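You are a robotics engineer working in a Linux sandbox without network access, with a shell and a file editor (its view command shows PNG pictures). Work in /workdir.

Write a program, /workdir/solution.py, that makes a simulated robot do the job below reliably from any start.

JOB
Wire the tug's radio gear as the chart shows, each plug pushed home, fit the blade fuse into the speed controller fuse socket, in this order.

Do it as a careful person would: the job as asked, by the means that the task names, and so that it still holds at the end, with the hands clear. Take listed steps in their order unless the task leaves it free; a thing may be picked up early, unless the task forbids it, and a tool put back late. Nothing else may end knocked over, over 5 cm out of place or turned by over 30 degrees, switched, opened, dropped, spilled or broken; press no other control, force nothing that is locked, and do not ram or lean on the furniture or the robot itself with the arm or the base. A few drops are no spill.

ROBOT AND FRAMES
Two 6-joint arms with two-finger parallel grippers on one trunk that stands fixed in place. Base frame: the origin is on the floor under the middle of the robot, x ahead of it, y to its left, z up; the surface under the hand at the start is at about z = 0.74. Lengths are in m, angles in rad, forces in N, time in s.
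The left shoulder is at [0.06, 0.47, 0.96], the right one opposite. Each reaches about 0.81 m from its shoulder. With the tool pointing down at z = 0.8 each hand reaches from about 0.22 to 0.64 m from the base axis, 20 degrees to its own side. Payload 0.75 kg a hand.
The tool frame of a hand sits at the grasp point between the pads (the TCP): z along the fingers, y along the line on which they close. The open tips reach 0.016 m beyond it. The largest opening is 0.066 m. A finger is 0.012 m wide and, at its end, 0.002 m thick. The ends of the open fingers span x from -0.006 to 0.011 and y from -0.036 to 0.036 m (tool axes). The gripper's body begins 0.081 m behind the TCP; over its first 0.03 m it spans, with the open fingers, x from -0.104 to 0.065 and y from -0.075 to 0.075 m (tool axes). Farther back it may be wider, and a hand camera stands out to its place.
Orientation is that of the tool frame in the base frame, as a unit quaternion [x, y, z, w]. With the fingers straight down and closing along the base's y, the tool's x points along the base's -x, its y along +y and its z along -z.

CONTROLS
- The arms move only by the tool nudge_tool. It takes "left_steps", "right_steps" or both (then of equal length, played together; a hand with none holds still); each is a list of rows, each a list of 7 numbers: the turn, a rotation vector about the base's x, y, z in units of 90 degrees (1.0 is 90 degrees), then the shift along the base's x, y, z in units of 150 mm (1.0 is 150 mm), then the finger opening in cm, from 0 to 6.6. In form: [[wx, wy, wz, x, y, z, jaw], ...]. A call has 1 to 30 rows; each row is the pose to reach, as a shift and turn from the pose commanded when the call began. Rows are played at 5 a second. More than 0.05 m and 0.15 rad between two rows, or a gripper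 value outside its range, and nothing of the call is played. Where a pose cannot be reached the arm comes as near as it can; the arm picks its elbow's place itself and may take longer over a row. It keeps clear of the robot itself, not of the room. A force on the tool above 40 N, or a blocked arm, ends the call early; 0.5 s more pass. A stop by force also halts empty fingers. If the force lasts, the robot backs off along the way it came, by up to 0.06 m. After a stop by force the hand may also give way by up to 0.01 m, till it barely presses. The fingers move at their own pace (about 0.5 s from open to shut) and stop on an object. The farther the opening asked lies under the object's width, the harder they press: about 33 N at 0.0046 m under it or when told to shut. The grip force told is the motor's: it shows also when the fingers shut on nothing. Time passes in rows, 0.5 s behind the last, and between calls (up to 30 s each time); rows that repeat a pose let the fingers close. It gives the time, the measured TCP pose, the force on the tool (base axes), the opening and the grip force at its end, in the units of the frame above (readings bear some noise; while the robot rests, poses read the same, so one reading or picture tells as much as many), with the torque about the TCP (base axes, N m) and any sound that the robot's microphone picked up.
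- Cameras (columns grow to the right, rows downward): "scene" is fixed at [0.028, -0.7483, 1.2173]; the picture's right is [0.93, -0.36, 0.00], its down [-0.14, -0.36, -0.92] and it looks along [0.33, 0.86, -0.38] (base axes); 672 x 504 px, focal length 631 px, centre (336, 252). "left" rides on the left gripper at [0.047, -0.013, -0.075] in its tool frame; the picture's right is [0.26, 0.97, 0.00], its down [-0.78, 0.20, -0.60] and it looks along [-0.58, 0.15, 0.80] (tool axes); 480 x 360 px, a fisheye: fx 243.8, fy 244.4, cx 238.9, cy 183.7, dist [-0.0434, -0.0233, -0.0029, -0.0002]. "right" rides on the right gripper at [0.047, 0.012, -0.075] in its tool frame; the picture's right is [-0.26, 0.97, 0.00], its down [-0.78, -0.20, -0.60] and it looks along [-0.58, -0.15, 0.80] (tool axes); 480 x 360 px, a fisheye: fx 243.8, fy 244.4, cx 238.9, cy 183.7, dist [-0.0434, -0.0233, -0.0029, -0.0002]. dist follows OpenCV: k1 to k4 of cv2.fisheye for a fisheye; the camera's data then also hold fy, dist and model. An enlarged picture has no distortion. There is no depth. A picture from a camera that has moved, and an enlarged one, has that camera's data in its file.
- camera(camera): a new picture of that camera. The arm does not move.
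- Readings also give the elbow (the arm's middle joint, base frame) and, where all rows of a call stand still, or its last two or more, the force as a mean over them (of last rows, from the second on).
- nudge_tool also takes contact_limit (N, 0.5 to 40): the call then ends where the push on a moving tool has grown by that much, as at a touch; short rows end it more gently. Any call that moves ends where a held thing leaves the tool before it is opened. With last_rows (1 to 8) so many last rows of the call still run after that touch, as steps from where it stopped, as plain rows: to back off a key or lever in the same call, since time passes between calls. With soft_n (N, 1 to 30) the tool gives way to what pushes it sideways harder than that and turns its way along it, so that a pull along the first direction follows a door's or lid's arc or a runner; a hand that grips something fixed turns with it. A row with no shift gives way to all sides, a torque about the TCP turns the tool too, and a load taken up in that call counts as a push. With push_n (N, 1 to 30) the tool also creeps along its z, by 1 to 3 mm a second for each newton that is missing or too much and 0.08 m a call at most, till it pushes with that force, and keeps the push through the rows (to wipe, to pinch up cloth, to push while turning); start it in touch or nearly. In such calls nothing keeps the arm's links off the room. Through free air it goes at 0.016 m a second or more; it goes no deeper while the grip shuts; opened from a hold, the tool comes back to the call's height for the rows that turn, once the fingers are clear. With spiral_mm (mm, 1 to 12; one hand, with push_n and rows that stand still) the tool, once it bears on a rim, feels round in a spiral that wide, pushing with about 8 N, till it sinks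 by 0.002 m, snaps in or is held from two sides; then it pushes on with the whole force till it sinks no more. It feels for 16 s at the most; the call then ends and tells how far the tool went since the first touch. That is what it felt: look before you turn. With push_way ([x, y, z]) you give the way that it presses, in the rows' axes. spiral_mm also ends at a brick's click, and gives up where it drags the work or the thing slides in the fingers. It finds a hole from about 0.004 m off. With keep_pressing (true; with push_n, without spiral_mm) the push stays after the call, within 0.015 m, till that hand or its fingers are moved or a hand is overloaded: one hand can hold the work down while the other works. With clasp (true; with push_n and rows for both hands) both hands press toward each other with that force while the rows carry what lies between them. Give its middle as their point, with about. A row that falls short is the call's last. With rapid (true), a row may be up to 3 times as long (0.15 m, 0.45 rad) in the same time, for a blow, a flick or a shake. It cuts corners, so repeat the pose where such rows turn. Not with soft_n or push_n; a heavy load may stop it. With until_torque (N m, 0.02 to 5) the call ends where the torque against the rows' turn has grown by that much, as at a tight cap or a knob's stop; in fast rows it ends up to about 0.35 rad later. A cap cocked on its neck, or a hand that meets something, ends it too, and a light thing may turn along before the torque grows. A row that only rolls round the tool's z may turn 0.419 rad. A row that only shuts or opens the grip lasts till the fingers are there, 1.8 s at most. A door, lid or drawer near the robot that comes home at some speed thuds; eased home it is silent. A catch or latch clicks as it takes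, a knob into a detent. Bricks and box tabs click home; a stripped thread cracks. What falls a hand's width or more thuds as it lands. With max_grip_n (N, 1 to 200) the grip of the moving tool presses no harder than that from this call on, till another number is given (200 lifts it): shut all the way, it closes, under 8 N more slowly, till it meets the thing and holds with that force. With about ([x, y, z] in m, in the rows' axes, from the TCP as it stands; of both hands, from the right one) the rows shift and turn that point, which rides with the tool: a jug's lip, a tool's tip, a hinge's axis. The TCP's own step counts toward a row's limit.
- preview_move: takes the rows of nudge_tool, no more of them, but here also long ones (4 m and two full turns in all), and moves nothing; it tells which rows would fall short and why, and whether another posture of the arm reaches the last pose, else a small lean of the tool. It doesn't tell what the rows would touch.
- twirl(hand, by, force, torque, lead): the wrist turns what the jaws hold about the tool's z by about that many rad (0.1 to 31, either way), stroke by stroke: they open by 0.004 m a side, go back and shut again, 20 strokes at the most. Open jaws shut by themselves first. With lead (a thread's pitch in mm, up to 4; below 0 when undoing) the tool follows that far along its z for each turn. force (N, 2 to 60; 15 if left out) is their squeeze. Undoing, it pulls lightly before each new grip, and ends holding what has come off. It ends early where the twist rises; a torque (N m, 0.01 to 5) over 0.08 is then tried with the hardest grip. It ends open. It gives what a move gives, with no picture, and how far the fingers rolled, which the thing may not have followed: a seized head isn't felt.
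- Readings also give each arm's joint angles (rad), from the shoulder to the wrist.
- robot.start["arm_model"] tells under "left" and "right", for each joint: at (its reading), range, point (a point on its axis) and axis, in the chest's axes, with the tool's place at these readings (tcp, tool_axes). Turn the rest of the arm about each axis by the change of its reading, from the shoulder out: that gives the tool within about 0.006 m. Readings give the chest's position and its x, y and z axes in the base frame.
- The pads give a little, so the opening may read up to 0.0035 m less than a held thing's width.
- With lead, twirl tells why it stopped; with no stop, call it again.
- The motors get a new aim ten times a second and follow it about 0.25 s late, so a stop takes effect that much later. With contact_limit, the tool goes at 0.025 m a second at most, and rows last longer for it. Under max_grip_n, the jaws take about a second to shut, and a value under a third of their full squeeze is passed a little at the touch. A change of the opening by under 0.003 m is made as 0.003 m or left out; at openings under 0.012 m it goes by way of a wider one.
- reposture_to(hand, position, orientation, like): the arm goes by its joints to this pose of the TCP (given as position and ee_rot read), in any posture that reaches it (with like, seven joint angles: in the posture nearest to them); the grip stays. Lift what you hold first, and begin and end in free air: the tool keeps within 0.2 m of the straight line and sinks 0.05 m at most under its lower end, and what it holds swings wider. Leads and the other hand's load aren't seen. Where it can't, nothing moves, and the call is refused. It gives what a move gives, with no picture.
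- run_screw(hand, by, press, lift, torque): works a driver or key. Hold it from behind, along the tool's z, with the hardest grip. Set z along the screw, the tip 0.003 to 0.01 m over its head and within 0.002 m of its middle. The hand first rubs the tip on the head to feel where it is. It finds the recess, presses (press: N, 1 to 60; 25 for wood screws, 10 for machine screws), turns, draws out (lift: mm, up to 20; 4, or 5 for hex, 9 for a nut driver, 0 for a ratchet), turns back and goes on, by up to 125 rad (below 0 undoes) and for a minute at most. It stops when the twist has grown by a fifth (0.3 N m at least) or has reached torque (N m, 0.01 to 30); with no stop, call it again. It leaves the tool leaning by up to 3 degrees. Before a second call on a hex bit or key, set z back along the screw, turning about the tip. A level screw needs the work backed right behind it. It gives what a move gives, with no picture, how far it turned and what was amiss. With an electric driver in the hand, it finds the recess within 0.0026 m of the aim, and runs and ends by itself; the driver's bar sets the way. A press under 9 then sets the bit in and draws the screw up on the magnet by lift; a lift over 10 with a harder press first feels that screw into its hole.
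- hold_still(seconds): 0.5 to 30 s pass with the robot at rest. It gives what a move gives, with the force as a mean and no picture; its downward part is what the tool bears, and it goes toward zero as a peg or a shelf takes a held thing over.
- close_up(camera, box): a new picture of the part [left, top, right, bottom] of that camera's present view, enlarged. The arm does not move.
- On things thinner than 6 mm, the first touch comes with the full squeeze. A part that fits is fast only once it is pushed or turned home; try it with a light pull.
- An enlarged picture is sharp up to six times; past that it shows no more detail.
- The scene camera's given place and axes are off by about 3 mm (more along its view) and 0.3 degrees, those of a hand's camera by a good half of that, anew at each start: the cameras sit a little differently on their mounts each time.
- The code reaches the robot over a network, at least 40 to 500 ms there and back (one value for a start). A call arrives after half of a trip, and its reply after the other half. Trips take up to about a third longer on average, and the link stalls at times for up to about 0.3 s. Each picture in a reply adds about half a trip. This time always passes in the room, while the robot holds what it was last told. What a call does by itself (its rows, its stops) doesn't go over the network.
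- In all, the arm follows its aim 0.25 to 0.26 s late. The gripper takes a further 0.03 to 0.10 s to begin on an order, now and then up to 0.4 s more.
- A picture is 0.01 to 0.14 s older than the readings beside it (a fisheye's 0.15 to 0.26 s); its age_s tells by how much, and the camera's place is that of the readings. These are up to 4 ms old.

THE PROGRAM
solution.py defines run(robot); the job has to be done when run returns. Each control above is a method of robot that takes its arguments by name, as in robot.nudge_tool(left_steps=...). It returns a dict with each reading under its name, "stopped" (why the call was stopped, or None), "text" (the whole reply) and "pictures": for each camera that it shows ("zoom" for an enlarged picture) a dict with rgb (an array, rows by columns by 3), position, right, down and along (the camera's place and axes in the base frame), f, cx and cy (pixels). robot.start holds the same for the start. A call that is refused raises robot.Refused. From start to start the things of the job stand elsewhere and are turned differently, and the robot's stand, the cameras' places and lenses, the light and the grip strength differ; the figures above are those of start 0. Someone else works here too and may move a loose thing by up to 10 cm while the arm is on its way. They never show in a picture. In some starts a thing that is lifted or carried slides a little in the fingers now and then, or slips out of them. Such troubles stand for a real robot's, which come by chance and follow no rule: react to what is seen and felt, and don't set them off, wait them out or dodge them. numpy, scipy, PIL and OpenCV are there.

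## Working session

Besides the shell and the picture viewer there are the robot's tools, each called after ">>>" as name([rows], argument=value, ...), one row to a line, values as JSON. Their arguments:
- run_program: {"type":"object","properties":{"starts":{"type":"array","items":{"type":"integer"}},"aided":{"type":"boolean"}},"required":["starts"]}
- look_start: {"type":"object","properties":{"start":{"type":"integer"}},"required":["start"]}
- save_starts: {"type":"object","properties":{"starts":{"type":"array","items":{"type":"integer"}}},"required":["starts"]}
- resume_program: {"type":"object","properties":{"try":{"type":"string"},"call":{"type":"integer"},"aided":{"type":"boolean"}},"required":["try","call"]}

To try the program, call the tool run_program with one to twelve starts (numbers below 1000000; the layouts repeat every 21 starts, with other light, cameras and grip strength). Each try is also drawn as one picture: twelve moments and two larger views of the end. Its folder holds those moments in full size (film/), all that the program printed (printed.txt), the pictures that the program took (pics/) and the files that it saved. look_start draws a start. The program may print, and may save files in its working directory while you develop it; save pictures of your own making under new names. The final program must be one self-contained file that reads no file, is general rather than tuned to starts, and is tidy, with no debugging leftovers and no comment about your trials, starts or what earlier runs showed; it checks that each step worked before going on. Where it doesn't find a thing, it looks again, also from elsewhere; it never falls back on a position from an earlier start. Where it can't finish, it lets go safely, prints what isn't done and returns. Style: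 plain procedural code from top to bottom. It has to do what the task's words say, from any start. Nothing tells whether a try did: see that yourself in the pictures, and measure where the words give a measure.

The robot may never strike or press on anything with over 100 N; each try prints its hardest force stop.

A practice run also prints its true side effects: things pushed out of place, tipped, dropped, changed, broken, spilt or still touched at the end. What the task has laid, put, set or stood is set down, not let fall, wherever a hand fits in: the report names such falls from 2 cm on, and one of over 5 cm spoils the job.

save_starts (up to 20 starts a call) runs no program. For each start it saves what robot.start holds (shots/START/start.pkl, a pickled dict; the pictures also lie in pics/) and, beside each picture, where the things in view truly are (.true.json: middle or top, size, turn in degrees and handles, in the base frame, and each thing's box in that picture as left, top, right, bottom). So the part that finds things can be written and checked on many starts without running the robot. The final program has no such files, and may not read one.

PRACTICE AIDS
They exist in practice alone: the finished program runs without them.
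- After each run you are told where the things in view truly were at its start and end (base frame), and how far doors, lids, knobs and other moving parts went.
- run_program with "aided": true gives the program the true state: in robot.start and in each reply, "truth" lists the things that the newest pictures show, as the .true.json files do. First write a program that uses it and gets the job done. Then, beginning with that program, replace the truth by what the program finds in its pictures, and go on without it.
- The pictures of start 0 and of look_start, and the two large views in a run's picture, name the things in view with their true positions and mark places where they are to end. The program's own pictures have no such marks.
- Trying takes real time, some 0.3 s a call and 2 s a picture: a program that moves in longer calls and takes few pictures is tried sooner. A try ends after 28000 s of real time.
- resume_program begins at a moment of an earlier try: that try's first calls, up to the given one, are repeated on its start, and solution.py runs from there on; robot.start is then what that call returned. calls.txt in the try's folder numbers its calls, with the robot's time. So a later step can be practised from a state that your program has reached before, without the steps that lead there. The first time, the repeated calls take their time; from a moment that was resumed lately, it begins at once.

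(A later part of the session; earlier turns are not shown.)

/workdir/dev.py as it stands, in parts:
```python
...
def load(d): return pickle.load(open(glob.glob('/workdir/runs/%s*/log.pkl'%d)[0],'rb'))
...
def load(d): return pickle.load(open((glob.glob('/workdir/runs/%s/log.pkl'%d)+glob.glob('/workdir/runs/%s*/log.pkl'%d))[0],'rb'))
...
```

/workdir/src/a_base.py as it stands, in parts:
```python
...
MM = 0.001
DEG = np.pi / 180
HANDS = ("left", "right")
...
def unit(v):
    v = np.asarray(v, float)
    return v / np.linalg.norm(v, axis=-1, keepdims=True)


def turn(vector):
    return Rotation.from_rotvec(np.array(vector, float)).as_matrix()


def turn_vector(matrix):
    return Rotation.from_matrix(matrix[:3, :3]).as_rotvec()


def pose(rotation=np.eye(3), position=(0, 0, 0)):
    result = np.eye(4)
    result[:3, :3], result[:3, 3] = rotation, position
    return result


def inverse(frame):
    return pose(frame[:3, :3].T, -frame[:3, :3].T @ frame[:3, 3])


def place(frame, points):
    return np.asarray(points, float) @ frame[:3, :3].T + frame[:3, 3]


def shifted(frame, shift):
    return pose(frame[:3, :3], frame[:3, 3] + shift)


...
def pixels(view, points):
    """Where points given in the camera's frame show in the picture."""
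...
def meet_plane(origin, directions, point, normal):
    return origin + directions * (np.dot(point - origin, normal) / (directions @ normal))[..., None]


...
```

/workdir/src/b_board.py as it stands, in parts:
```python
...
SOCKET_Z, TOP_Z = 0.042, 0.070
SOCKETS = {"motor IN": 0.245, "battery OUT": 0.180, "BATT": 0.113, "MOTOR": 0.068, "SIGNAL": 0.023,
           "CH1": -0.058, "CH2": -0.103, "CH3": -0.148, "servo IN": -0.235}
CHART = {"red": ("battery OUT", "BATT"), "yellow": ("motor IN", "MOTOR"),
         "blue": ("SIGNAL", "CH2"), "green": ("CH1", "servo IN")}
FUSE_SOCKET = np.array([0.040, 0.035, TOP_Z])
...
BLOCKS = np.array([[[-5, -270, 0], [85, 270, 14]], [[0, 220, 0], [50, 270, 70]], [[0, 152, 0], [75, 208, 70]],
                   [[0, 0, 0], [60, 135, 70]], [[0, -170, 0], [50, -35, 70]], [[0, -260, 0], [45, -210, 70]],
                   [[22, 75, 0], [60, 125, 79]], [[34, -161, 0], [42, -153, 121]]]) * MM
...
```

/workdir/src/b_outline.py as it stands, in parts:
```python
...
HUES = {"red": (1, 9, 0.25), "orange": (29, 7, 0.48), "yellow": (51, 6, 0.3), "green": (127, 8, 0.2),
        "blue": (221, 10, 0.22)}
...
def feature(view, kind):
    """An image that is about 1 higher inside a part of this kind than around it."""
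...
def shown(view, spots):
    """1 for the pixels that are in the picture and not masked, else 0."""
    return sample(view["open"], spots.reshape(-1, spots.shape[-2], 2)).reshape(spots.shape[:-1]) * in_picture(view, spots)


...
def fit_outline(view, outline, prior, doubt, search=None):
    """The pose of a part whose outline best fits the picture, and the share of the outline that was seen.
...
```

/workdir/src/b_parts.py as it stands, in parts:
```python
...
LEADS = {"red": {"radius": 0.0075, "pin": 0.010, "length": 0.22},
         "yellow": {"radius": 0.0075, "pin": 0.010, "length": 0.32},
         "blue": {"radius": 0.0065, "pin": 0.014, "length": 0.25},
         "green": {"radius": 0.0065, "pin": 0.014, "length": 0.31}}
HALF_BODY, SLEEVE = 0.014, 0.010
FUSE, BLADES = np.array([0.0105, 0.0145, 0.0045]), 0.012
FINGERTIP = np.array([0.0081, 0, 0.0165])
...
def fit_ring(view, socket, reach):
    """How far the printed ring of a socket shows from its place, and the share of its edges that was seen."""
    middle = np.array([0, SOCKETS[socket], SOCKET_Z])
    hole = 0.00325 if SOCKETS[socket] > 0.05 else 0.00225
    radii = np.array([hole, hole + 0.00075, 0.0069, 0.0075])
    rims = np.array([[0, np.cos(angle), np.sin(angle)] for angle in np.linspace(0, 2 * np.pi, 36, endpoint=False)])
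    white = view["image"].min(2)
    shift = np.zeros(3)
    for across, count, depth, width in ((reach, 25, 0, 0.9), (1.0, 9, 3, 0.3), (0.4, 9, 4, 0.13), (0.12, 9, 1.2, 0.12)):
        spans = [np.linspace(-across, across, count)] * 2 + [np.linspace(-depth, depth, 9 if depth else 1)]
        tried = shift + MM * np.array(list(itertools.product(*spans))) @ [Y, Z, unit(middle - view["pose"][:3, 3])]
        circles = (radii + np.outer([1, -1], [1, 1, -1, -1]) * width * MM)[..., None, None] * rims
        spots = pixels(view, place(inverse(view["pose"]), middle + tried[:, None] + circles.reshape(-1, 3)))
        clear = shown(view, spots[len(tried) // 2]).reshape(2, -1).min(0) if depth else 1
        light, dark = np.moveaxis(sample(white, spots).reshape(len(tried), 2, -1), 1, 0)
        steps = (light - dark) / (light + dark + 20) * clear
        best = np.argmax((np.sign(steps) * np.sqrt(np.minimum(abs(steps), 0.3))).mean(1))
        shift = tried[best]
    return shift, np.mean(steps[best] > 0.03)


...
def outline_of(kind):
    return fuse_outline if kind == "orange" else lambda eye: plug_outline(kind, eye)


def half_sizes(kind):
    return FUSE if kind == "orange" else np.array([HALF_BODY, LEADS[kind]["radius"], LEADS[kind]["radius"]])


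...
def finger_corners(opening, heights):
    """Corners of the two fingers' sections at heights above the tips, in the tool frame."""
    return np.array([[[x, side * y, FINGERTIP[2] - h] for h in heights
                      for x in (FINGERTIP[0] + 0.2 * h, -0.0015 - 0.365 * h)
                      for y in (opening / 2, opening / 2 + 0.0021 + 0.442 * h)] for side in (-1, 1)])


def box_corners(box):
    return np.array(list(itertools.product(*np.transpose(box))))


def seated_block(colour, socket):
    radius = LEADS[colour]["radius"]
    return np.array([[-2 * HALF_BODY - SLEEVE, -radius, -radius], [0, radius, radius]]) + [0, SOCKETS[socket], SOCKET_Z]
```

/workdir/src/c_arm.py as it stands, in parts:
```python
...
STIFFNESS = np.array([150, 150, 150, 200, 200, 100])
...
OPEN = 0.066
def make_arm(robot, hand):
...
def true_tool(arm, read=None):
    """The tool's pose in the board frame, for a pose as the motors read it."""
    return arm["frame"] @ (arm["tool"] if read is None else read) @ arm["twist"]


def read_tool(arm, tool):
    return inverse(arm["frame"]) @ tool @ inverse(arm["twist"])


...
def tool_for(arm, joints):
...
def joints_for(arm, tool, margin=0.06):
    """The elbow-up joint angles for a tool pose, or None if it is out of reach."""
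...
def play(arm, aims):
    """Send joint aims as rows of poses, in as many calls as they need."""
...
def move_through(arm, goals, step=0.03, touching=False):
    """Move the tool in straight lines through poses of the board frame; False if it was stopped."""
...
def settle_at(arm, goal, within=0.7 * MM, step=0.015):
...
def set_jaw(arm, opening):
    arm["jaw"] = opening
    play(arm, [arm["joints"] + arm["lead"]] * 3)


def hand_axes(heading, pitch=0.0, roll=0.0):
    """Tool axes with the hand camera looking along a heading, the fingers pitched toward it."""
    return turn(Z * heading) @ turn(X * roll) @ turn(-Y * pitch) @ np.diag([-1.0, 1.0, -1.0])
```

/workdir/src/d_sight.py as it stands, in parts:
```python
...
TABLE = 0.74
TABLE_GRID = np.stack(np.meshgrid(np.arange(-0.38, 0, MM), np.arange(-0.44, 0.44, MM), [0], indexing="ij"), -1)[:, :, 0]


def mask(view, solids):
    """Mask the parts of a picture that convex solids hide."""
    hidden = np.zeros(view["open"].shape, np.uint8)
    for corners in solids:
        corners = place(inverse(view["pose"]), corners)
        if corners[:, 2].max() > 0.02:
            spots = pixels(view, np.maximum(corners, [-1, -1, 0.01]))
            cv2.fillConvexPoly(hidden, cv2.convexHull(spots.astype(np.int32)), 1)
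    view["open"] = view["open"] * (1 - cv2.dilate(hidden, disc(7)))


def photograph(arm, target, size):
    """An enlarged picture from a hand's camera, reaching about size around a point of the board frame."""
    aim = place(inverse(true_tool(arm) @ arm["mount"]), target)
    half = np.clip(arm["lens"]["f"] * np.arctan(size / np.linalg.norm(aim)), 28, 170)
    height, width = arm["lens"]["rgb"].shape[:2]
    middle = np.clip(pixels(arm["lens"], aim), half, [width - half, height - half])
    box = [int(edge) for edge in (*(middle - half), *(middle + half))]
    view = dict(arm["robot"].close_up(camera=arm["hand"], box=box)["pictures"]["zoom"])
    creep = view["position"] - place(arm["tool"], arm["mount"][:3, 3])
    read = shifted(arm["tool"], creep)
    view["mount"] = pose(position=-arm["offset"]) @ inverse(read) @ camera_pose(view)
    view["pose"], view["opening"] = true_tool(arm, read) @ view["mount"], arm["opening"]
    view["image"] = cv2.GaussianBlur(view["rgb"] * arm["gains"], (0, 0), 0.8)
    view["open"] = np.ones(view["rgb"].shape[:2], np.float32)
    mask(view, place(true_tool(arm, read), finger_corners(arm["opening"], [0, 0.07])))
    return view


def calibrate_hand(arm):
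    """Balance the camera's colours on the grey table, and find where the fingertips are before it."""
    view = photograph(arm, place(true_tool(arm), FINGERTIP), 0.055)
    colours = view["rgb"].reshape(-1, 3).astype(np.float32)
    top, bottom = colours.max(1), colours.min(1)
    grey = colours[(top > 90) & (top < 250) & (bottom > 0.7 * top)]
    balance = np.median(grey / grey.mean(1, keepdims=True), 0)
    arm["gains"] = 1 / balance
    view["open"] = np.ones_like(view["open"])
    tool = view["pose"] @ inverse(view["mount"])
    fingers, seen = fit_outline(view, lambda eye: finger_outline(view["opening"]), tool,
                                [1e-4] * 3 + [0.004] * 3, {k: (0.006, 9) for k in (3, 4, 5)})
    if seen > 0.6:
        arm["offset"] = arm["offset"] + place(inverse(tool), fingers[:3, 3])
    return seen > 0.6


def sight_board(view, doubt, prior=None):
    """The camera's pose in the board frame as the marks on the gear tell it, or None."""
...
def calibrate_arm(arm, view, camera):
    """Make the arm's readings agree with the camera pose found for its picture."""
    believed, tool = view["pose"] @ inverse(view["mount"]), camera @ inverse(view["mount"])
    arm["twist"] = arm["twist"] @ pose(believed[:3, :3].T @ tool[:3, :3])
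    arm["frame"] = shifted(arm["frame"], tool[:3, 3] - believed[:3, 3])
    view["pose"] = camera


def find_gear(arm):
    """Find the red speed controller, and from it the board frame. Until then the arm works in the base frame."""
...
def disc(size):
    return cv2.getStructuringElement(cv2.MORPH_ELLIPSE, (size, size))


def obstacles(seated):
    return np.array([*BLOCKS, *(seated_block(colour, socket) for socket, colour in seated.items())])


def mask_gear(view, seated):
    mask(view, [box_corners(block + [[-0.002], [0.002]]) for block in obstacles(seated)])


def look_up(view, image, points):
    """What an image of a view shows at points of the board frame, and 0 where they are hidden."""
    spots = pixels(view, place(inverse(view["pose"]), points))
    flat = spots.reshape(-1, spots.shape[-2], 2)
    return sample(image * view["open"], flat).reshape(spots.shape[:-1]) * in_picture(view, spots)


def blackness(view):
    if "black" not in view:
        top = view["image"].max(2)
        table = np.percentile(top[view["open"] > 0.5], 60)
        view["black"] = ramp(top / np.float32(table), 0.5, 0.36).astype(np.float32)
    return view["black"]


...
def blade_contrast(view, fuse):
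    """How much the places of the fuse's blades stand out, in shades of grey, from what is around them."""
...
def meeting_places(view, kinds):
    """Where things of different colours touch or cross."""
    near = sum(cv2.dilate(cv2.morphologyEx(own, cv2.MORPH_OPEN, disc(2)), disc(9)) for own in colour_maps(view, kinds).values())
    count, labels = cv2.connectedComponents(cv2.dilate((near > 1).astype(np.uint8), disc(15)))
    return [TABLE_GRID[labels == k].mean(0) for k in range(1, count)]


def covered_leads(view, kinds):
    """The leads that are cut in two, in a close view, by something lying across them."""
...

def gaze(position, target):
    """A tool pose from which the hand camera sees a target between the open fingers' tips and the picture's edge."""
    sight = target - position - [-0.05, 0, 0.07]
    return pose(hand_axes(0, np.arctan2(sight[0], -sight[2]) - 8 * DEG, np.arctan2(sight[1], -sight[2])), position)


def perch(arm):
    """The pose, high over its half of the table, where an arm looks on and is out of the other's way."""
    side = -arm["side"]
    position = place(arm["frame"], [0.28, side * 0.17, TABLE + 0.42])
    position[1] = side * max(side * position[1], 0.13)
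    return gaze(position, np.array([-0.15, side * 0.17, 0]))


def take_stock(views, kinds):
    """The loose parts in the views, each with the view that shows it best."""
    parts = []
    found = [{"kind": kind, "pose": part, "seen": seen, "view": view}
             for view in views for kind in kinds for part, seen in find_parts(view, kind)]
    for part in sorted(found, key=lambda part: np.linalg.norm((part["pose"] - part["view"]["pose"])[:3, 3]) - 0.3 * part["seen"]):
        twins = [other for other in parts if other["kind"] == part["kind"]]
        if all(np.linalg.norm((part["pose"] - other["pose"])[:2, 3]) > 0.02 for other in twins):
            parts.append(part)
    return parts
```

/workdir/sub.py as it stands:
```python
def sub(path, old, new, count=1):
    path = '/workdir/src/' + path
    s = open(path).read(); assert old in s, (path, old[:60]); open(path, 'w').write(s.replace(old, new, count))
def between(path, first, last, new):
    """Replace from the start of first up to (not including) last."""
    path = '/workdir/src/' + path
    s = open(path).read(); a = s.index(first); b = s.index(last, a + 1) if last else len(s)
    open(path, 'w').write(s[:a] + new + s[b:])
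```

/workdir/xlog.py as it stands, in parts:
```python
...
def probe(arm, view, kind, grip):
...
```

View /workdir/tmp/a.png

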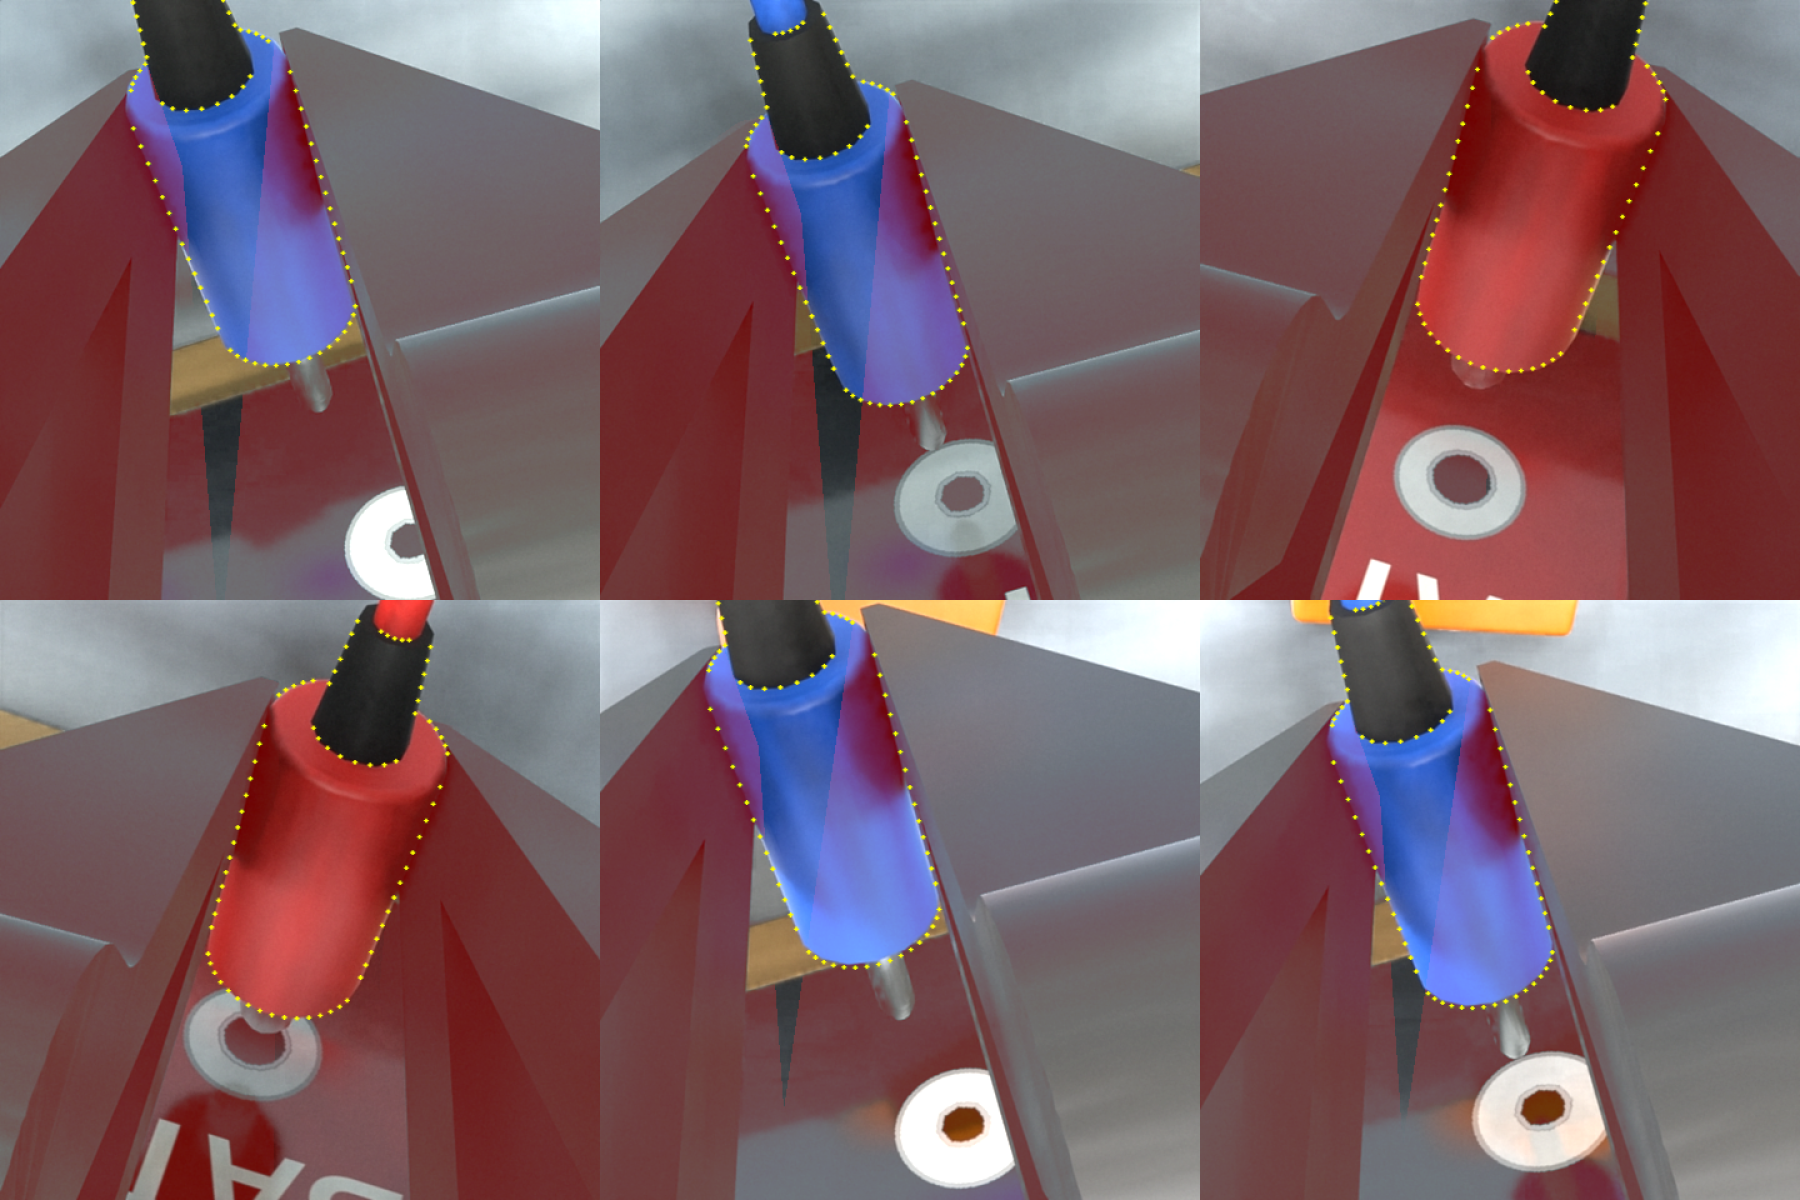

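```bash
cd /workdir; ./py - <<'EOF'
from sub import *
sub('b_parts.py',' * clear\n','\n')
sub('b_parts.py','''        clear = shown(view, spots[len(tried) // 2]).reshape(2, -1).min(0) if depth else 1
''','')
sub('d_sight.py','''    mask(view, place(true_tool(arm, read), finger_corners(arm["opening"], [0, 0.07])))
''','')
sub('d_sight.py','''    view["open"] = np.ones_like(view["open"])
''','')
between('d_sight.py','def mask(view, solids):','def photograph(','')
between('d_sight.py','def obstacles(','def look_up(','''def obstacles(seated):
    return np.array([*BLOCKS, *(seated_block(kind, socket) for socket, kind in seated.items() if kind in LEADS)])


def mask_view(view, seated):
    """Note where in a picture the table is not hidden by the fingers, the gear or the plugs in it."""
    fingers = place(inverse(view["mount"]), finger_corners(view["opening"], [-0.001, 0.07]))
    blocks = [place(inverse(view["pose"]), box_corners(block + [[-0.002], [0.002]])) for block in obstacles(seated)]
    hidden = np.zeros(view["rgb"].shape[:2], np.uint8)
    for corners in [*fingers, *blocks]:
        if corners[:, 2].max() > 0.02:
            spots = pixels(view, np.maximum(corners, [-1, -1, 0.01]))
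            cv2.fillConvexPoly(hidden, cv2.convexHull(spots.astype(np.int32)), 1)
    view["open"] = 1 - cv2.dilate(hidden, disc(7)).astype(np.float32)
    return view


''')
sub('d_sight.py','np.arange(-0.38, 0, MM), np.arange(-0.44, 0.44, MM)','np.arange(-0.36, 0.12, MM), np.arange(-0.46, 0.46, MM)')
between('d_sight.py','def gaze(','def take_stock(','''def free_room(views):
    """For each point of the table's grid, how far it is from anything that is not seen to be bare table."""
    bare = np.zeros(TABLE_GRID.shape[:2], bool)
    for view in views:
        shade = np.log(view["image"].mean(2) + 10)
        edges = np.hypot(*np.gradient(shade)) > 0.035
        busy = edges | (blackness(view) > 0.5) | (np.max([feature(view, kind) for kind in HUES], 0) > 0.5)
        bare |= look_up(view, 1 - busy.astype(np.float32), TABLE_GRID) > 0.5
    return cv2.distanceTransform(cv2.morphologyEx(bare.astype(np.uint8), cv2.MORPH_CLOSE, disc(2)), cv2.DIST_L2, 3) * MM


''')
EOF
cat > src/e_plan.py <<'EOF'


# ---------------------------------------------------------------- planning
# A grip is the pose of the tool in the frame of the part that it holds. Pitches
# of the tool are in degrees, each with the cost of choosing it.

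GRIPPER_BODY = np.array([[x, y, -0.081] for x in np.linspace(-0.104, 0.065, 20) for y in np.linspace(-0.075, 0.075, 18)])
PLUG_PITCHES = {4: 0.5, 12: 0.0, 20: 0.1, 28: 0.6}
FUSE_PITCHES = {37: 0.2, 42: 0.0}
RELAY_PITCHES = {-22: 0.8, -10: 0.3, 2: 0.0, 14: 0.0, 26: 0.4}
HOVER = 0.055


def make_grip(kind, pitch, inset):
    """The grip with the fingertips level with the part's underside, an inset ahead of its rear end."""
    half, axes = half_sizes(kind), hand_axes(0, pitch * DEG)
    return pose(axes, [inset - half[0], 0, 0.0096 * max(-np.sin(pitch * DEG), 0) - half[2]] - axes @ FINGERTIP)


def hovering(tool, height):
    """A pose on the way down to a grip."""
    return shifted(tool, height * unit(Z - tool[:3, 2]))


def clearance(tool, opening, blocks):
    """How far the fingers and the gripper's body stay from the gear, and the body from the table."""
    fingers = finger_corners(opening, np.arange(0, 0.075, 0.008)).reshape(-1, 2, 2, 3)
    fingers = np.linspace(fingers[:, 0], fingers[:, 1], 4).reshape(-1, 3)
    points = place(tool, np.r_[fingers, GRIPPER_BODY])[:, None]
    return min(np.maximum(blocks[:, 0] - points, points - blocks[:, 1]).max(2).min(), points[len(fingers):, 0, 2].min() - 0.015)


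def strain(arm, tool, easy=0.555):
    """A cost for reaching a pose, which grows as the wrist gets farther than easy from the shoulder."""
    tool = read_tool(arm, tool)
    span = np.linalg.norm(tool[:3, 3] - arm["lengths"][2] * tool[:3, 2] - arm["shoulder"])
    joints = joints_for(arm, tool, 0.1) if span < 0.592 else None
    if joints is None or joints[4] < 0.2:
        return np.inf
    return 0.3 * (max(span - easy, 0) / 0.02) ** 2 + max(0.5 - joints[4], 0) * 2


def clutter(part, inset, opening):
    """How much lies where the open fingers come down beside a part."""
    view, half = part["view"], half_sizes(part["kind"])
    if "coloured" not in view:
        view["coloured"] = np.max([feature(view, kind) for kind in HUES], 0)
    along, across = inset - half[0] + np.linspace(-0.003, 0.012, 11), np.arange(half[1] + 0.001, opening / 2 + 0.01, MM)
    points = np.stack(np.meshgrid(along, np.r_[-across, across], [0.003 - half[2]]), -1)[:, :, 0]
    eye = place(inverse(part["pose"]), view["pose"][:3, 3])
    over = meet_plane(eye, points - eye, 0.7 * half[2] * Z, Z)
    shows = (abs(over[..., 1]) > half[1] + 0.001) & (over[..., 1] * points[..., 1] > 0)
    under_tips = abs(points[..., 1]) < opening / 2 + 0.0045
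    points = place(part["pose"], points)
    loose = look_up(view, view["coloured"], points) * np.where(under_tips, 1, 0.15)
    solid = look_up(view, blackness(view), points) * np.where(under_tips, 2, 1)
    return ((loose + solid) * shows).sum() / 30


def ways_to_take(arm, part, pitches, blocks):
    """The ways an arm can take a part. The hand leans about the part's axis only where it must."""
    kind, width = part["kind"], 2 * half_sizes(part["kind"])[1]
    insets, steepest = ((0.007, 0.003, 0.010), 10 * DEG) if kind == "orange" else ((0.002, 0.006, 0.011), 20 * DEG)
    crowding = {(inset, width + gap): 30 * abs(inset - insets[0]) + 1.2e-5 / gap ** 2
                + (0 if "socket" in part else clutter(part, inset, width + gap))
                for inset in insets for gap in (0.005, 0.008, 0.012)}
    ways = []
    for lean in (0, steepest / 2, -steepest / 2, steepest, -steepest):
        for (pitch, dislike), inset in itertools.product(pitches.items(), insets):
            grip = shifted(make_grip(kind, pitch, inset), (width / 2 + 0.004) * np.sin(abs(lean)) * Z)
            taking = pose(turn(X * lean)) @ grip
            tool = part["pose"] @ taking
            cost = dislike + 4 * abs(lean) + max(strain(arm, tool), strain(arm, hovering(tool, HOVER)))
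            fitting = [(crowded, opening) for (at, opening), crowded in crowding.items()
                       if at == inset and cost < np.inf and clearance(tool, opening, blocks) > 0.002]
            if fitting:
                ways.append({"cost": cost + min(fitting)[0], "arm": arm, "part": part, "grip": grip, "taking": taking,
                             "opening": min(fitting)[1], "pitch": pitch})
        if ways and lean <= 0:
            break
    return ways


def home_pose(socket, roll=0.0):
    """Where a part sits when it is pushed home."""
    if socket == "fuse":
        return pose(turn(Z * np.pi) @ turn(Y * np.pi / 2), FUSE_SOCKET + FUSE[0] * Z)
    return pose(turn(X * roll), [-HALF_BODY, SOCKETS[socket], SOCKET_Z])


def best_roll(arm, kind, socket, grip, blocks):
    """The cost of pushing a part home with a grip, and the roll about its axis that makes it least."""
    choices = [(np.inf, 0.0)]
    for roll in [0] if kind == "orange" else arm["side"] * DEG * np.array([0, 8, 16, 23, 30]):
        tool = home_pose(socket, roll) @ grip
        cost = strain(arm, tool, 0.53) + 0.6 * (roll / (30 * DEG)) ** 2
        if cost < min(choices)[0] and clearance(tool, 2 * half_sizes(kind)[1] + 0.005, blocks) > 0.001:
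            choices.append((cost, roll))
    return min(choices)


def open_sockets(kind, seated):
    return [socket for socket in CHART[kind] if socket not in seated]


def direct_moves(arm, part, seated):
    """The ways to take a part straight to one of its sockets."""
    kind, blocks = part["kind"], obstacles(seated)
    sockets = [part["socket"]] if "socket" in part else open_sockets(kind, seated)
    moves = []
    for way in ways_to_take(arm, part, FUSE_PITCHES if kind == "orange" else PLUG_PITCHES, blocks):
        for socket in sockets:
            crossing = len(sockets) == 2 and (part["pose"][1, 0] > 0) != (socket == sockets[0])
            cost = way["cost"] + best_roll(arm, kind, socket, way["grip"], blocks)[0] + 0.8 * crossing
            if cost < np.inf:
                moves.append({**way, "cost": cost, "socket": socket})
    return moves


def landings(arms, part, seated, room):
    """Poses on the table from which a part is easier to fit, with their costs.

    Until the wiring is done the fuse belongs beside the board, where no lead sweeps it along.
    """
    kind, blocks = part["kind"], obstacles(seated)
    grip = make_grip(kind, *((37, 0.007) if kind == "orange" else (12, 0.002)))
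    pushing = [min(best_roll(arm, kind, socket, grip, blocks)[0] for socket in open_sockets(kind, seated)) for arm in arms]
    anchors = [place(home_pose(socket), -0.024 * X) for socket in CHART[kind] if socket in seated]
    parking = kind == "orange" and len(seated) < 8
    found = []
    for spot, free in zip(TABLE_GRID[::25, ::25].reshape(-1, 3), room[::25, ::25].ravel()):
        if parking:
            fit = 0 < spot[0] < 0.05 and 0.33 < abs(spot[1]) < 0.37
        else:
            fit = -0.27 < spot[0] < (-0.18 if kind == "orange" else -0.08) and abs(spot[1]) < 0.3
        if not fit or free < 0.015 or any(np.linalg.norm(spot - end) > 0.75 * LEADS[kind]["length"] for end in anchors):
            continue
        for heading in np.arange(8) * np.pi / 4:
            landing = pose(turn(Z * heading), spot + half_sizes(kind)[2] * Z)
            onward = [push + strain(arm, landing @ grip) for arm, push in zip(arms, pushing) if push < np.inf]
            cost = min(onward, default=np.inf) if not parking else min(*onward, 4, 4)
            if cost < np.inf and (not parking or clearance(landing @ grip, 0.041, blocks) > 0.008):
                swing = np.arccos(np.clip(landing[:2, 0] @ part["pose"][:2, 0], -1, 1))
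                distance = np.linalg.norm(spot - part["pose"][:3, 3])
                found.append((cost + 150 * max(0.04 - free, 0) + 3 * distance + 0.2 * swing, landing))
    return sorted(found, key=lambda choice: choice[0])


def best_landing(arm, choices, grip, blocks):
    """The cost and the pose of the best of the landings that an arm reaches with a grip."""
    best = np.inf, None
    for cost, landing in choices:
        if cost >= best[0]:
            break
        tool = landing @ grip
        cost += strain(arm, tool) + strain(arm, shifted(tool, 0.09 * Z))
        if cost < best[0] and clearance(tool, 0.041, blocks) > 0.008:
            best = cost, landing
    return best


def relay_moves(arm, part, seated, choices):
    """The ways to move a part to a better place on the table."""
    blocks, moves = obstacles(seated), {}
    for way in sorted(ways_to_take(arm, part, RELAY_PITCHES, blocks), key=lambda way: way["cost"]):
        if way["pitch"] not in moves:
            cost, landing = best_landing(arm, choices, way["grip"], blocks)
            moves[way["pitch"]] = {**way, "cost": way["cost"] + cost, "landing": landing}
    return [move for move in moves.values() if move["cost"] < np.inf]
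EOF
cat > src/f_work.py <<'EOF'


# ---------------------------------------------------------------- the survey

# Shifts of the perch (ahead, outward, up) for looking again from elsewhere.
GLANCES = [(0, 0, 0), (0.08, 0.07, -0.07), (-0.02, -0.03, -0.1), (0.04, 0.16, -0.05)]


def go_to_perch(arm, glance=0):
    """Go high over the arm's half of the table, to look on and be out of the other's way."""
    if arm.get("glance") == glance:
        return
    side, here = -arm["side"], true_tool(arm)
    position = place(arm["frame"], [0.28, side * 0.17, TABLE + 0.42])
    position[1] = side * max(side * position[1], 0.13)
    position += np.multiply(GLANCES[glance], [1, side, 1])
    sight = np.array([-0.13, side * 0.18, 0]) - position - [-0.05, 0, 0.07]
    axes = hand_axes(0, np.arctan2(sight[0], -sight[2]) - 8 * DEG, np.arctan2(sight[1], -sight[2]))
    arm["jaw"] = OPEN
    move_through(arm, [shifted(here, max(0.12 - here[2, 3], 0) * Z), pose(axes, position)], 0.045)
    arm["glance"] = glance


def calibrate_posture(arm, axes, y):
    """Calibrate an arm against the gear with its hand turned the way it will push."""
    arm["glance"] = None
    for x, z in ((-0.115, 0.25), (-0.14, 0.23), (-0.09, 0.27)):
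        move_through(arm, [pose(axes, [x, y, z] - axes @ arm["mount"][:3, 3])], 0.04)
        view = photograph(arm, np.array([0, y, 0.05]), 0.15)
        camera = sight_board(view, (2 * DEG, 0.003))
        note("calib", arm["hand"], camera is not None)
        if camera is not None:
            calibrate_arm(arm, view, camera)
            note("   ", turn_vector(arm["twist"]) / DEG, arm["frame"][:3, 3])
            return


def set_up(arms):
    """Calibrate both arms against the gear."""
    for arm in arms:
        move_through(arm, [pose(hand_axes(0, -10 * DEG), [0.30, -0.17 * arm["side"], TABLE + 0.28])], 0.045)
    for arm in arms:
        side = -arm["side"]
        calibrate_hand(arm)
        for y, pitch in ((0.17, 32), (0.1, 38), (0.25, 28), (0.1, 24)):
            move_through(arm, [pose(hand_axes(0, pitch * DEG), [0.30, y * side, TABLE + 0.28])], 0.045)
            if find_gear(arm):
                break
        else:
            raise RuntimeError("the radio gear was not found")
        calibrate_posture(arm, hand_axes(0, 14 * DEG, -side * 6 * DEG), 0.14 * side)
        go_to_perch(arm)


def look_over(arms, seated, glance):
    """A view of the table from each arm's perch, corrected by the marks on the gear."""
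    views = []
    for arm in arms:
        go_to_perch(arm, glance)
    for arm in arms:
        view = photograph(arm, np.array([-0.12, -0.18 * arm["side"], 0]), 0.235)
        camera = sight_board(view, (1.5 * DEG, 0.003))
        view["arm"], view["fix"] = arm, np.eye(4) if camera is None else camera @ inverse(view["pose"])
        view["pose"] = view["fix"] @ view["pose"]
        views.append(mask_view(view, seated))
    return views


def look_closer(views, spot, size):
    """An enlarged picture of a spot from the nearer perch."""
    view = views[0] if spot[1] > 0 else views[1]
    close = photograph(view["arm"], place(inverse(view["fix"]), spot), size)
    close["pose"] = view["fix"] @ close["pose"]
    return close


def inspect_socket(views, kind, socket):
    """The part that sticks in a socket, with how far it stands out, or None."""
    home = home_pose(socket)
    view = look_closer(views, home[:3, 3], 0.045)
    found, seen = fit_outline(view, outline_of(kind), short_of(home, 0.003), [1e-4, 0.02, 0.03, 0.008, 0.002, 0.0003],
                              {3: (0.008, 17), 4: (0.003, 7)})
    out = -place(inverse(home), found[:3, 3])[0]
    note("inspect", socket, round(out / MM, 1), round(seen, 2))
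    return {"kind": kind, "pose": found, "view": view, "socket": socket, "out": out} if seen > 0.45 else None


def loose_parts(views, kinds, seated):
    """The parts on the table. A fuse is looked at closely for the way its blades point."""
    parts = take_stock(views, kinds)
    closer = [mask_view(look_closer(views, part["pose"][:3, 3], 0.04), seated) for part in parts if part["kind"] == "orange"]
    fuses = sorted(take_stock(closer, ["orange"]), key=lambda part: -part["seen"] - 5 * blade_contrast(part["view"], part["pose"]))
    note("fuses", [(np.round(p["pose"][:3, 3] / MM).tolist(), round(p["seen"], 2), round(float(blade_contrast(p["view"], p["pose"])), 3)) for p in fuses])
    return [part for part in parts if part["kind"] in LEADS] + fuses[:1]


def pinned_leads(views, kinds, seated):
    """The leads that something lies across."""
    places = []
    for view in views if len(kinds) > 1 else []:
        places += [spot for spot in meeting_places(view, kinds) if -view["arm"]["side"] * spot[1] > -0.02
                   and abs(spot[1]) < 0.33 and spot[0] < 0 and all(np.linalg.norm(spot - other) > 0.025 for other in places)]
    return set().union(*(covered_leads(mask_view(look_closer(views, spot, 0.05), seated), kinds) for spot in places))


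# ---------------------------------------------------------------- handling

def short_of(home, distance):
    return home @ pose(position=-distance * X)


def raised(tool, height):
    return shifted(tool, max(height - tool[2, 3], 0) * Z)


def holding(arm, kind):
    return -0.004 < arm["opening"] - 2 * half_sizes(kind)[1] < 0.001 and arm["jaw"] == 0


def look_again(arm, part, seated, size, reach):
    """The part as the hand's camera sees it now, or None if it is no longer there."""
    view = photograph(arm, part["pose"][:3, 3], size)
    if "socket" not in part:
        mask_view(view, seated)
    rocking = 0.06 if part["kind"] == "orange" else 1e-4
    found, seen = fit_outline(view, outline_of(part["kind"]), part["pose"], [rocking, 0.06, 0.3, 0.01, 0.01, 0.003],
                              {2: (0.16, 5), 3: (reach, 13), 4: (reach, 13)})
    change = inverse(part["pose"]) @ found
    note("again", change[:3, 3] / MM, turn_vector(change) / DEG, found[2, 3], seen)
    return {**part, "pose": found, "view": view} if seen > 0.6 else None


def pick_up(move, seated, choices):
    """Take a part with the best grip that a close look allows; True if it is in the fingers."""
    arm, part = move["arm"], move["part"]
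    arm["glance"] = None
    hover = hovering(part["pose"] @ move["taking"], HOVER)
    if not move_through(arm, [shifted(hover, 0.04 * Z), hover], 0.04):
        return False
    part = look_again(arm, part, seated, 0.05, 0.014)
    if part is None:
        return False
    moves = relay_moves(arm, part, seated, choices) if "landing" in move else direct_moves(arm, part, seated)
    moves = [other for other in moves if other.get("socket") == move.get("socket")]
    if not moves:
        return False
    move.update(min(moves, key=lambda other: other["cost"] + move["whim"] * np.random.rand()))
    note("grip", move["cost"], "pitch", move["pitch"], "inset", (place(move["grip"], FINGERTIP)[0] + half_sizes(part["kind"])[0]) / MM, "open", move["opening"], "lean", turn_vector(move["taking"] @ inverse(move["grip"]))[0] / DEG)
    arm["jaw"] = move["opening"]
    move_through(arm, [hovering(part["pose"] @ move["taking"], height) for height in (HOVER, 0.021)], 0.02)
    part = look_again(arm, part, seated, 0.03, 0.005)
    if part is None:
        return False
    tool = part["pose"] @ move["taking"]
    settle_at(arm, hovering(tool, 0.021), 0.002)
    move_through(arm, [hovering(tool, 0 if "socket" in part else -0.0015)], 0.007, touching=True)
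    note("down", (inverse(tool) @ true_tool(arm))[:3, 3] / MM)
    set_jaw(arm, 0)
    note("shut", arm["opening"])
    if not holding(arm, part["kind"]):
        let_go(arm, part["kind"])
        return False
    away = -0.035 * part["pose"][:3, 0] if "socket" in part else 0.07 * Z
    move_through(arm, [shifted(true_tool(arm), away)], 0.02)
    return holding(arm, part["kind"])


def let_go(arm, kind):
    set_jaw(arm, max(2 * half_sizes(kind)[1], arm["opening"]) + 0.007)
    move_through(arm, [hovering(true_tool(arm), 0.035)], 0.012)


def set_down(arm, kind, tool):
    """Carry what is held to the table and let go of it there."""
    height = 0.1 if kind == "orange" else 0.07
    move_through(arm, [raised(true_tool(arm), height), raised(tool, height), shifted(tool, 0.025 * Z)])
    if holding(arm, kind):
        move_through(arm, [shifted(tool, -0.003 * Z)], 0.007, touching=True)
        let_go(arm, kind)


def measure_grip(arm, kind, grip):
    """The grip as a picture shows it, or None if the part is not seen in the fingers."""
    view = photograph(arm, place(true_tool(arm) @ inverse(grip), 0.002 * X * (1 if kind == "orange" else -1)), 0.026)
    tool = view["pose"] @ inverse(view["mount"])
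    prior = tool @ inverse(grip)
    rocking = 0.02 if kind == "orange" else 1e-4
    part, seen = fit_outline(view, outline_of(kind), prior, [rocking, 0.3, 0.02, 0.004, 0.001, 0.002],
                             {1: (0.5, 17), 3: (0.008, 9), 5: (0.004, 5)})
    note("  held", turn_vector(inverse(prior) @ part) / DEG, (inverse(prior) @ part)[:3, 3] / MM, seen)
    return inverse(part) @ tool if seen > 0.4 else None


def sight_socket(arm, socket, reach):
    """Shift the arm's calibration so that the socket is where a picture shows it; the shift, or None."""
    if socket == "fuse":
        view = photograph(arm, FUSE_SOCKET, 0.025 + reach)
        label, seen = fit_outline(view, label_outline, pose(position=FUSE_SOCKET), [1e-4] * 3 + [0.004, 0.004, reach / 3],
                                  {3: (reach, 17), 4: (reach, 17)})
        shift = label[:3, 3] - FUSE_SOCKET
    else:
        view = photograph(arm, np.array([0, SOCKETS[socket], SOCKET_Z]), 0.011 + reach)
        shift, seen = fit_ring(view, socket, reach / MM)
    note("  socket", shift / MM, seen)
    if seen < 0.45:
        return None
    arm["frame"] = shifted(arm["frame"], -shift)
    return shift


def line_up(arm, kind, socket, home, grip):
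    """Bring the pin or the blades just before the socket, by sight; the grip as last seen, or None."""
    prong = BLADES if kind == "orange" else LEADS[kind]["pin"]
    aside = home[:3, :3] @ Y * np.sign(arm["mount"][1, 3]) * (0 if kind == "orange" else 0.005)
    for gap, tries in ((0.022, 2), (0.007, 3)):
        for _ in range(tries):
            goal = shifted(short_of(home, prong + gap), aside * (gap > 0.01))
            if not settle_at(arm, goal @ grip, gap / 8) or not holding(arm, kind):
                return None
            grip = measure_grip(arm, kind, grip)
            if grip is None:
                return None
            shift = sight_socket(arm, socket, 0.45 * gap)
            probe(arm, None, kind, grip)
            if shift is not None and np.linalg.norm((true_tool(arm) @ inverse(grip) - goal)[:3, 3]) < 0.35 * gap:
                break
        if shift is None:
            return None
    return grip if settle_at(arm, short_of(home, prong + 0.003) @ grip, 0.0008) else None


def jacobian(arm, joints):
    return np.array([tool_for(arm, joints + 1e-5 * step)[:3, 3] - tool_for(arm, joints)[:3, 3] for step in np.eye(6)]).T / 1e-5


def push_home(arm, home, grip, prong):
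    """Push a part in, a millimetre or a newton at a time; True if it snaps home.

    A part that sticks under the full push is cocked in its socket: its rear end is swayed to free it.
    """
    move_through(arm, [short_of(home, prong - 0.002) @ grip], 0.004, touching=True)
    way = arm["frame"][:3, :3].T @ home[:3, 0]
    sways = list(np.interp(np.arange(18), [0, 3, 4, 5, 9, 13, 17], [-0.7, -2.8, -1, 1, 3, 0, -3]) * MM)
    force, sway, snapped = 0, 0, False
    out = -place(inverse(home) @ true_tool(arm), inverse(grip)[:3, 3])[0]
    for _ in range(50):
        joints = joints_for(arm, read_tool(arm, home @ pose(position=[MM - out, 0, sway]) @ grip), 0)
        if joints is None:
            break
        lead = np.clip((joints - arm["joints"]) / 0.0008, -1, 1) * arm["band"]
        reply = play(arm, [joints + lead + jacobian(arm, joints).T @ way * force / STIFFNESS] * 2)
        before, out = out, -place(inverse(home) @ true_tool(arm), inverse(grip)[:3, 3])[0]
        note("  push", force, round(sway / MM, 1), np.round(place(inverse(home) @ true_tool(arm), inverse(grip)[:3, 3]) / MM, 1), np.round(reply[arm["hand"] + "_ft_force"]))
        snapped = "snap" in reply["text"]
        missed = force >= 6 and out > prong - 0.002
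        if snapped or missed or reply["stopped"] or out < -0.003 or not sways:
            break
        if before - out > 0.0015:
            force = max(force - 0.5, 0)
        elif before - out < 0.0005 and force < 16:
            force += 1.25
        elif before - out < 0.0005:
            sway = sways.pop(0)
    snapped |= "snap" in play(arm, [arm["joints"]] * 2)["text"]
    arm["lead"] = np.zeros(6)
    return snapped


def fit_part(move, seated):
    """Carry a part to its socket and push it home; True if it snapped in and was let go."""
    arm, kind, socket, grip = move["arm"], move["part"]["kind"], move["socket"], move["grip"]
    prong, blocks = BLADES if kind == "orange" else LEADS[kind]["pin"], obstacles(seated)
    home = home_pose(socket, best_roll(arm, kind, socket, grip, blocks)[1])
    if kind == "orange":
        stops = [(-0.12, 0, 0.07), (-0.02, 0, 0.05), (0, 0, 0.04)]
    else:
        stops = [(-0.16, 0, 0.04)] * (len(open_sockets(kind, seated)) == 2) + [(-0.07, 0, 0.03), (-0.05, 0, 0)]
    if "socket" not in move["part"]:
        lifted = raised(true_tool(arm), 0.13 if kind == "orange" else 0)
        move_through(arm, [lifted] + [shifted(home, stop) @ grip for stop in stops])
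    for attempt in range(3):
        grip = line_up(arm, kind, socket, home, grip) if holding(arm, kind) else None
        if grip is None:
            return False
        move["grip"] = grip
        note("ENTER", kind, socket, "roll", turn_vector(home)[0] / DEG, "pitch", np.arcsin(grip[0, 2]) / DEG)
        snapped = push_home(arm, home @ pose(position=(kind != "orange") * (-0.0015, -0.0005, -0.0025)[attempt] * Z), grip, prong)
        note("RESULT", kind, socket, snapped)
        probe(arm, photograph(arm, home[:3, 3], 0.03), kind, grip)
        if snapped:
            let_go(arm, kind)
            return True
        move_through(arm, [short_of(home, prong + 0.02) @ grip], 0.008, touching=True)
    return False


# ---------------------------------------------------------------- the job

def choose_move(arms, views, parts, seated, setbacks):
    """The best thing to do next, or None: (move, landings of its part)."""
    room = free_room(views)
    wiring = [kind for kind in LEADS if open_sockets(kind, seated)]
    begun = [kind for kind in wiring if len(open_sockets(kind, seated)) == 1]
    pinned = set() if begun else pinned_leads(views, wiring + ["orange"] * bool(wiring), seated)
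    note("SURVEY", pinned, [(p["kind"], np.round(p["pose"][:2, 3] / MM).tolist(), round(np.arctan2(p["pose"][1, 0], p["pose"][0, 0]) / DEG)) for p in parts])
    options = []
    for part in parts:
        kind, (x, y) = part["kind"], part["pose"][:2, 3]
        parking = kind == "orange" and bool(wiring)
        if not open_sockets(kind, seated) or parking and (x > -0.02 or abs(y) > 0.36 or setbacks[kind] > 2):
            continue
        cost = -8 * parking - 6 * (kind in begun) - 8 * ("socket" in part) + 3 * (kind in pinned) - 6 * x + 1.5 * setbacks[kind]
        choices = landings(arms, part, seated, room)
        moves = [] if parking else [move for arm in arms for move in direct_moves(arm, part, seated)]
        if "socket" not in part and min((move["cost"] for move in moves), default=np.inf) > 4:
            moves += [{**move, "cost": move["cost"] + 2} for arm in arms for move in relay_moves(arm, part, seated, choices)]
        options += [(cost + move["cost"] + setbacks[kind] * np.random.rand(), move, choices) for move in moves]
    return min(options, key=lambda option: option[0], default=(0, None, None))[1:]


def carry_out(move, choices, seated):
    """Pick a part up and fit it or move it; True if that went as planned."""
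    arm, kind = move["arm"], move["part"]["kind"]
    note("MOVE", arm["hand"], kind, move["part"]["pose"][:2, 3], move.get("socket") or move["landing"][:2, 3], move["cost"])
    if kind == "orange" and "socket" in move:
        calibrate_posture(arm, (home_pose("fuse") @ move["grip"])[:3, :3], FUSE_SOCKET[1] - 0.05 * arm["side"])
    if not pick_up(move, seated, choices):
        return False
    if "landing" in move:
        set_down(arm, kind, move["landing"] @ move["grip"])
        return True
    if fit_part(move, seated):
        return True
    if holding(arm, kind):
        retreat = shifted(true_tool(arm), [-0.1, 0, 0.04] if kind == "orange" else [-0.04, 0, 0])
        move_through(arm, [raised(true_tool(arm), retreat[2, 3]), retreat])
        landing = best_landing(arm, choices, move["grip"], obstacles(seated))[1]
        set_down(arm, kind, shifted(retreat, (0.012 - retreat[2, 3]) * Z) if landing is None else landing @ move["grip"])
    return False


def do_job(arms, seated):
    """Look, choose a move and make it, until every part is seen home in its socket."""
    setbacks = dict.fromkeys(CHART, 0)
    doubtful, glance = {}, 0
    for _ in range(ROUNDS):
        views = look_over(arms, seated, glance % len(GLANCES))
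        stuck = []
        for socket, (kind, snapped) in list(doubtful.items()):
            part = inspect_socket(views, kind, socket)
            if part is not None and part["out"] < (0.003 if snapped else 0.0015):
                seated[socket] = kind
            elif snapped and part is None and glance < 2:
                continue
            else:
                seated.pop(socket, None)
                if part is not None:
                    stuck.append(part)
                    continue
            del doubtful[socket]
        if len(seated) == 9 and not doubtful:
            return
        kinds = [kind for kind in CHART if open_sockets(kind, seated)]
        parts = stuck + loose_parts([mask_view(view, seated) for view in views], kinds, seated)
        move, choices = (None, None) if len(stuck) < len(doubtful) else choose_move(arms, views, parts, seated, setbacks)
        if move is None:
            glance += 1
            if glance > 2 * len(GLANCES):
                return
            continue
        kind = move["part"]["kind"]
        move["whim"], glance = min(setbacks[kind], 1.5), 0
        done = carry_out(move, choices, seated)
        setbacks[kind] += 0.3 * ("landing" in move) if done else 1
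        if "socket" in move:
            doubtful[move["socket"]] = kind, done
            if done and len(seated) >= 7:
                doubtful.update({socket: (other, True) for socket, other in seated.items()})


def main(robot):
    arms, seated = [make_arm(robot, hand) for hand in HANDS], {}
    set_up(arms)
    do_job(arms, seated)
    for arm in arms:
        go_to_perch(arm)
    note("SEATED", len(seated), seated)
    print("seated", len(seated))
EOF
./py - <<'EOF'
from sub import *
sub('b_board.py','"green": ("CH1", "servo IN")}','"green": ("CH1", "servo IN"), "orange": ("fuse",)}')
EOF
cat > t17.py <<'EOF'
from dev import *
import json
note=lambda *a:None
class R: pass
for s in range(21):
    R.start=pickle.load(open('shots/%d/start.pkl'%s,'rb'))
    yo={1:.1,5:.05,7:-.05,10:-.05,11:-.05,19:-.05,8:-.1,17:-.1}.get(s,0)
    arms=[make_arm(R,h) for h in HANDS]
    for a in arms: a['frame']=pose(position=[-0.515,-yo,-0.74])
    out=[]
    for a in arms:
        out.append([round(best_roll(a,'orange','fuse',make_grip('orange',p,0.007),obstacles({'SIGNAL':'blue','MOTOR':'yellow','CH1':'green','BATT':'red'}))[0],1) for p in (32,37,42,47)])
    print(s,yo,np.round(arms[0]['shoulder'],3),out)
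EOF
./py t17.py
```

```text
0 0 [0.06 0.47 0.96] [[np.float64(0.0), np.float64(0.1), np.float64(0.2), np.float64(0.5)], [inf, inf, inf, inf]]
1 0.1 [0.06 0.47 0.96] [[0.0, 0.0, 0.0, 0.0], [inf, inf, inf, inf]]
2 0 [0.06 0.47 0.96] [[np.float64(0.0), np.float64(0.1), np.float64(0.2), np.float64(0.5)], [inf, inf, inf, inf]]
3 0 [0.06 0.47 0.96] [[np.float64(0.0), np.float64(0.1), np.float64(0.2), np.float64(0.5)], [inf, inf, inf, inf]]
4 0 [0.06 0.47 0.96] [[np.float64(0.0), np.float64(0.1), np.float64(0.3), np.float64(0.5)], [inf, inf, inf, inf]]
5 0.05 [0.06 0.47 0.96] [[0.0, 0.0, 0.0, 0.0], [inf, inf, inf, inf]]
6 0 [0.06 0.47 0.96] [[np.float64(0.0), np.float64(0.1), np.float64(0.2), np.float64(0.5)], [inf, inf, inf, inf]]
7 -0.05 [0.06 0.47 0.96] [[np.float64(1.7), np.float64(2.0), inf, inf], [np.float64(0.4), np.float64(0.6), np.float64(0.9), np.float64(1.3)]]
8 -0.1 [0.06 0.47 0.96] [[inf, inf, inf, inf], [0.0, 0.0, 0.0, np.float64(0.0)]]
9 0 [0.06 0.47 0.96] [[np.float64(0.0), np.float64(0.1), np.float64(0.2), np.float64(0.5)], [inf, inf, inf, inf]]
10 -0.05 [0.06 0.47 0.96] [[np.float64(1.7), np.float64(2.0), inf, inf], [np.float64(0.4), np.float64(0.6), np.float64(0.9), np.float64(1.3)]]
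11 -0.05 [0.06 0.47 0.96] [[np.float64(1.7), np.float64(2.0), inf, inf], [np.float64(0.4), np.float64(0.6), np.float64(0.9), np.float64(1.3)]]
12 0 [0.06 0.47 0.96] [[np.float64(0.0), np.float64(0.1), np.float64(0.2), np.float64(0.5)], [inf, inf, inf, inf]]
13 0 [0.06 0.47 0.96] [[np.float64(0.0), np.float64(0.1), np.float64(0.2), np.float64(0.5)], [inf, inf, inf, inf]]
14 0 [0.06 0.47 0.96] [[np.float64(0.0), np.float64(0.1), np.float64(0.2), np.float64(0.5)], [inf, inf, inf, inf]]
15 0 [0.06 0.47 0.96] [[np.float64(0.0), np.float64(0.1), np.float64(0.2), np.float64(0.5)], [inf, inf, inf, inf]]
16 0 [0.06 0.47 0.96] [[np.float64(0.0), np.float64(0.1), np.float64(0.2), np.float64(0.5)], [inf, inf, inf, inf]]
17 -0.1 [0.06 0.47 0.96] [[inf, inf, inf, inf], [0.0, 0.0, 0.0, np.float64(0.0)]]
18 0 [0.06 0.47 0.96] [[np.float64(0.0), np.float64(0.1), np.float64(0.2), np.float64(0.5)], [inf, inf, inf, inf]]
19 -0.05 [0.06 0.47 0.96] [[np.float64(1.7), np.float64(2.0), inf, inf], [np.float64(0.4), np.float64(0.6), np.float64(0.9), np.float64(1.3)]]
20 0 [0.06 0.47 0.96] [[np.float64(0.0), np.float64(0.1), np.float64(0.2), np.float64(0.5)], [inf, inf, inf, inf]]
```

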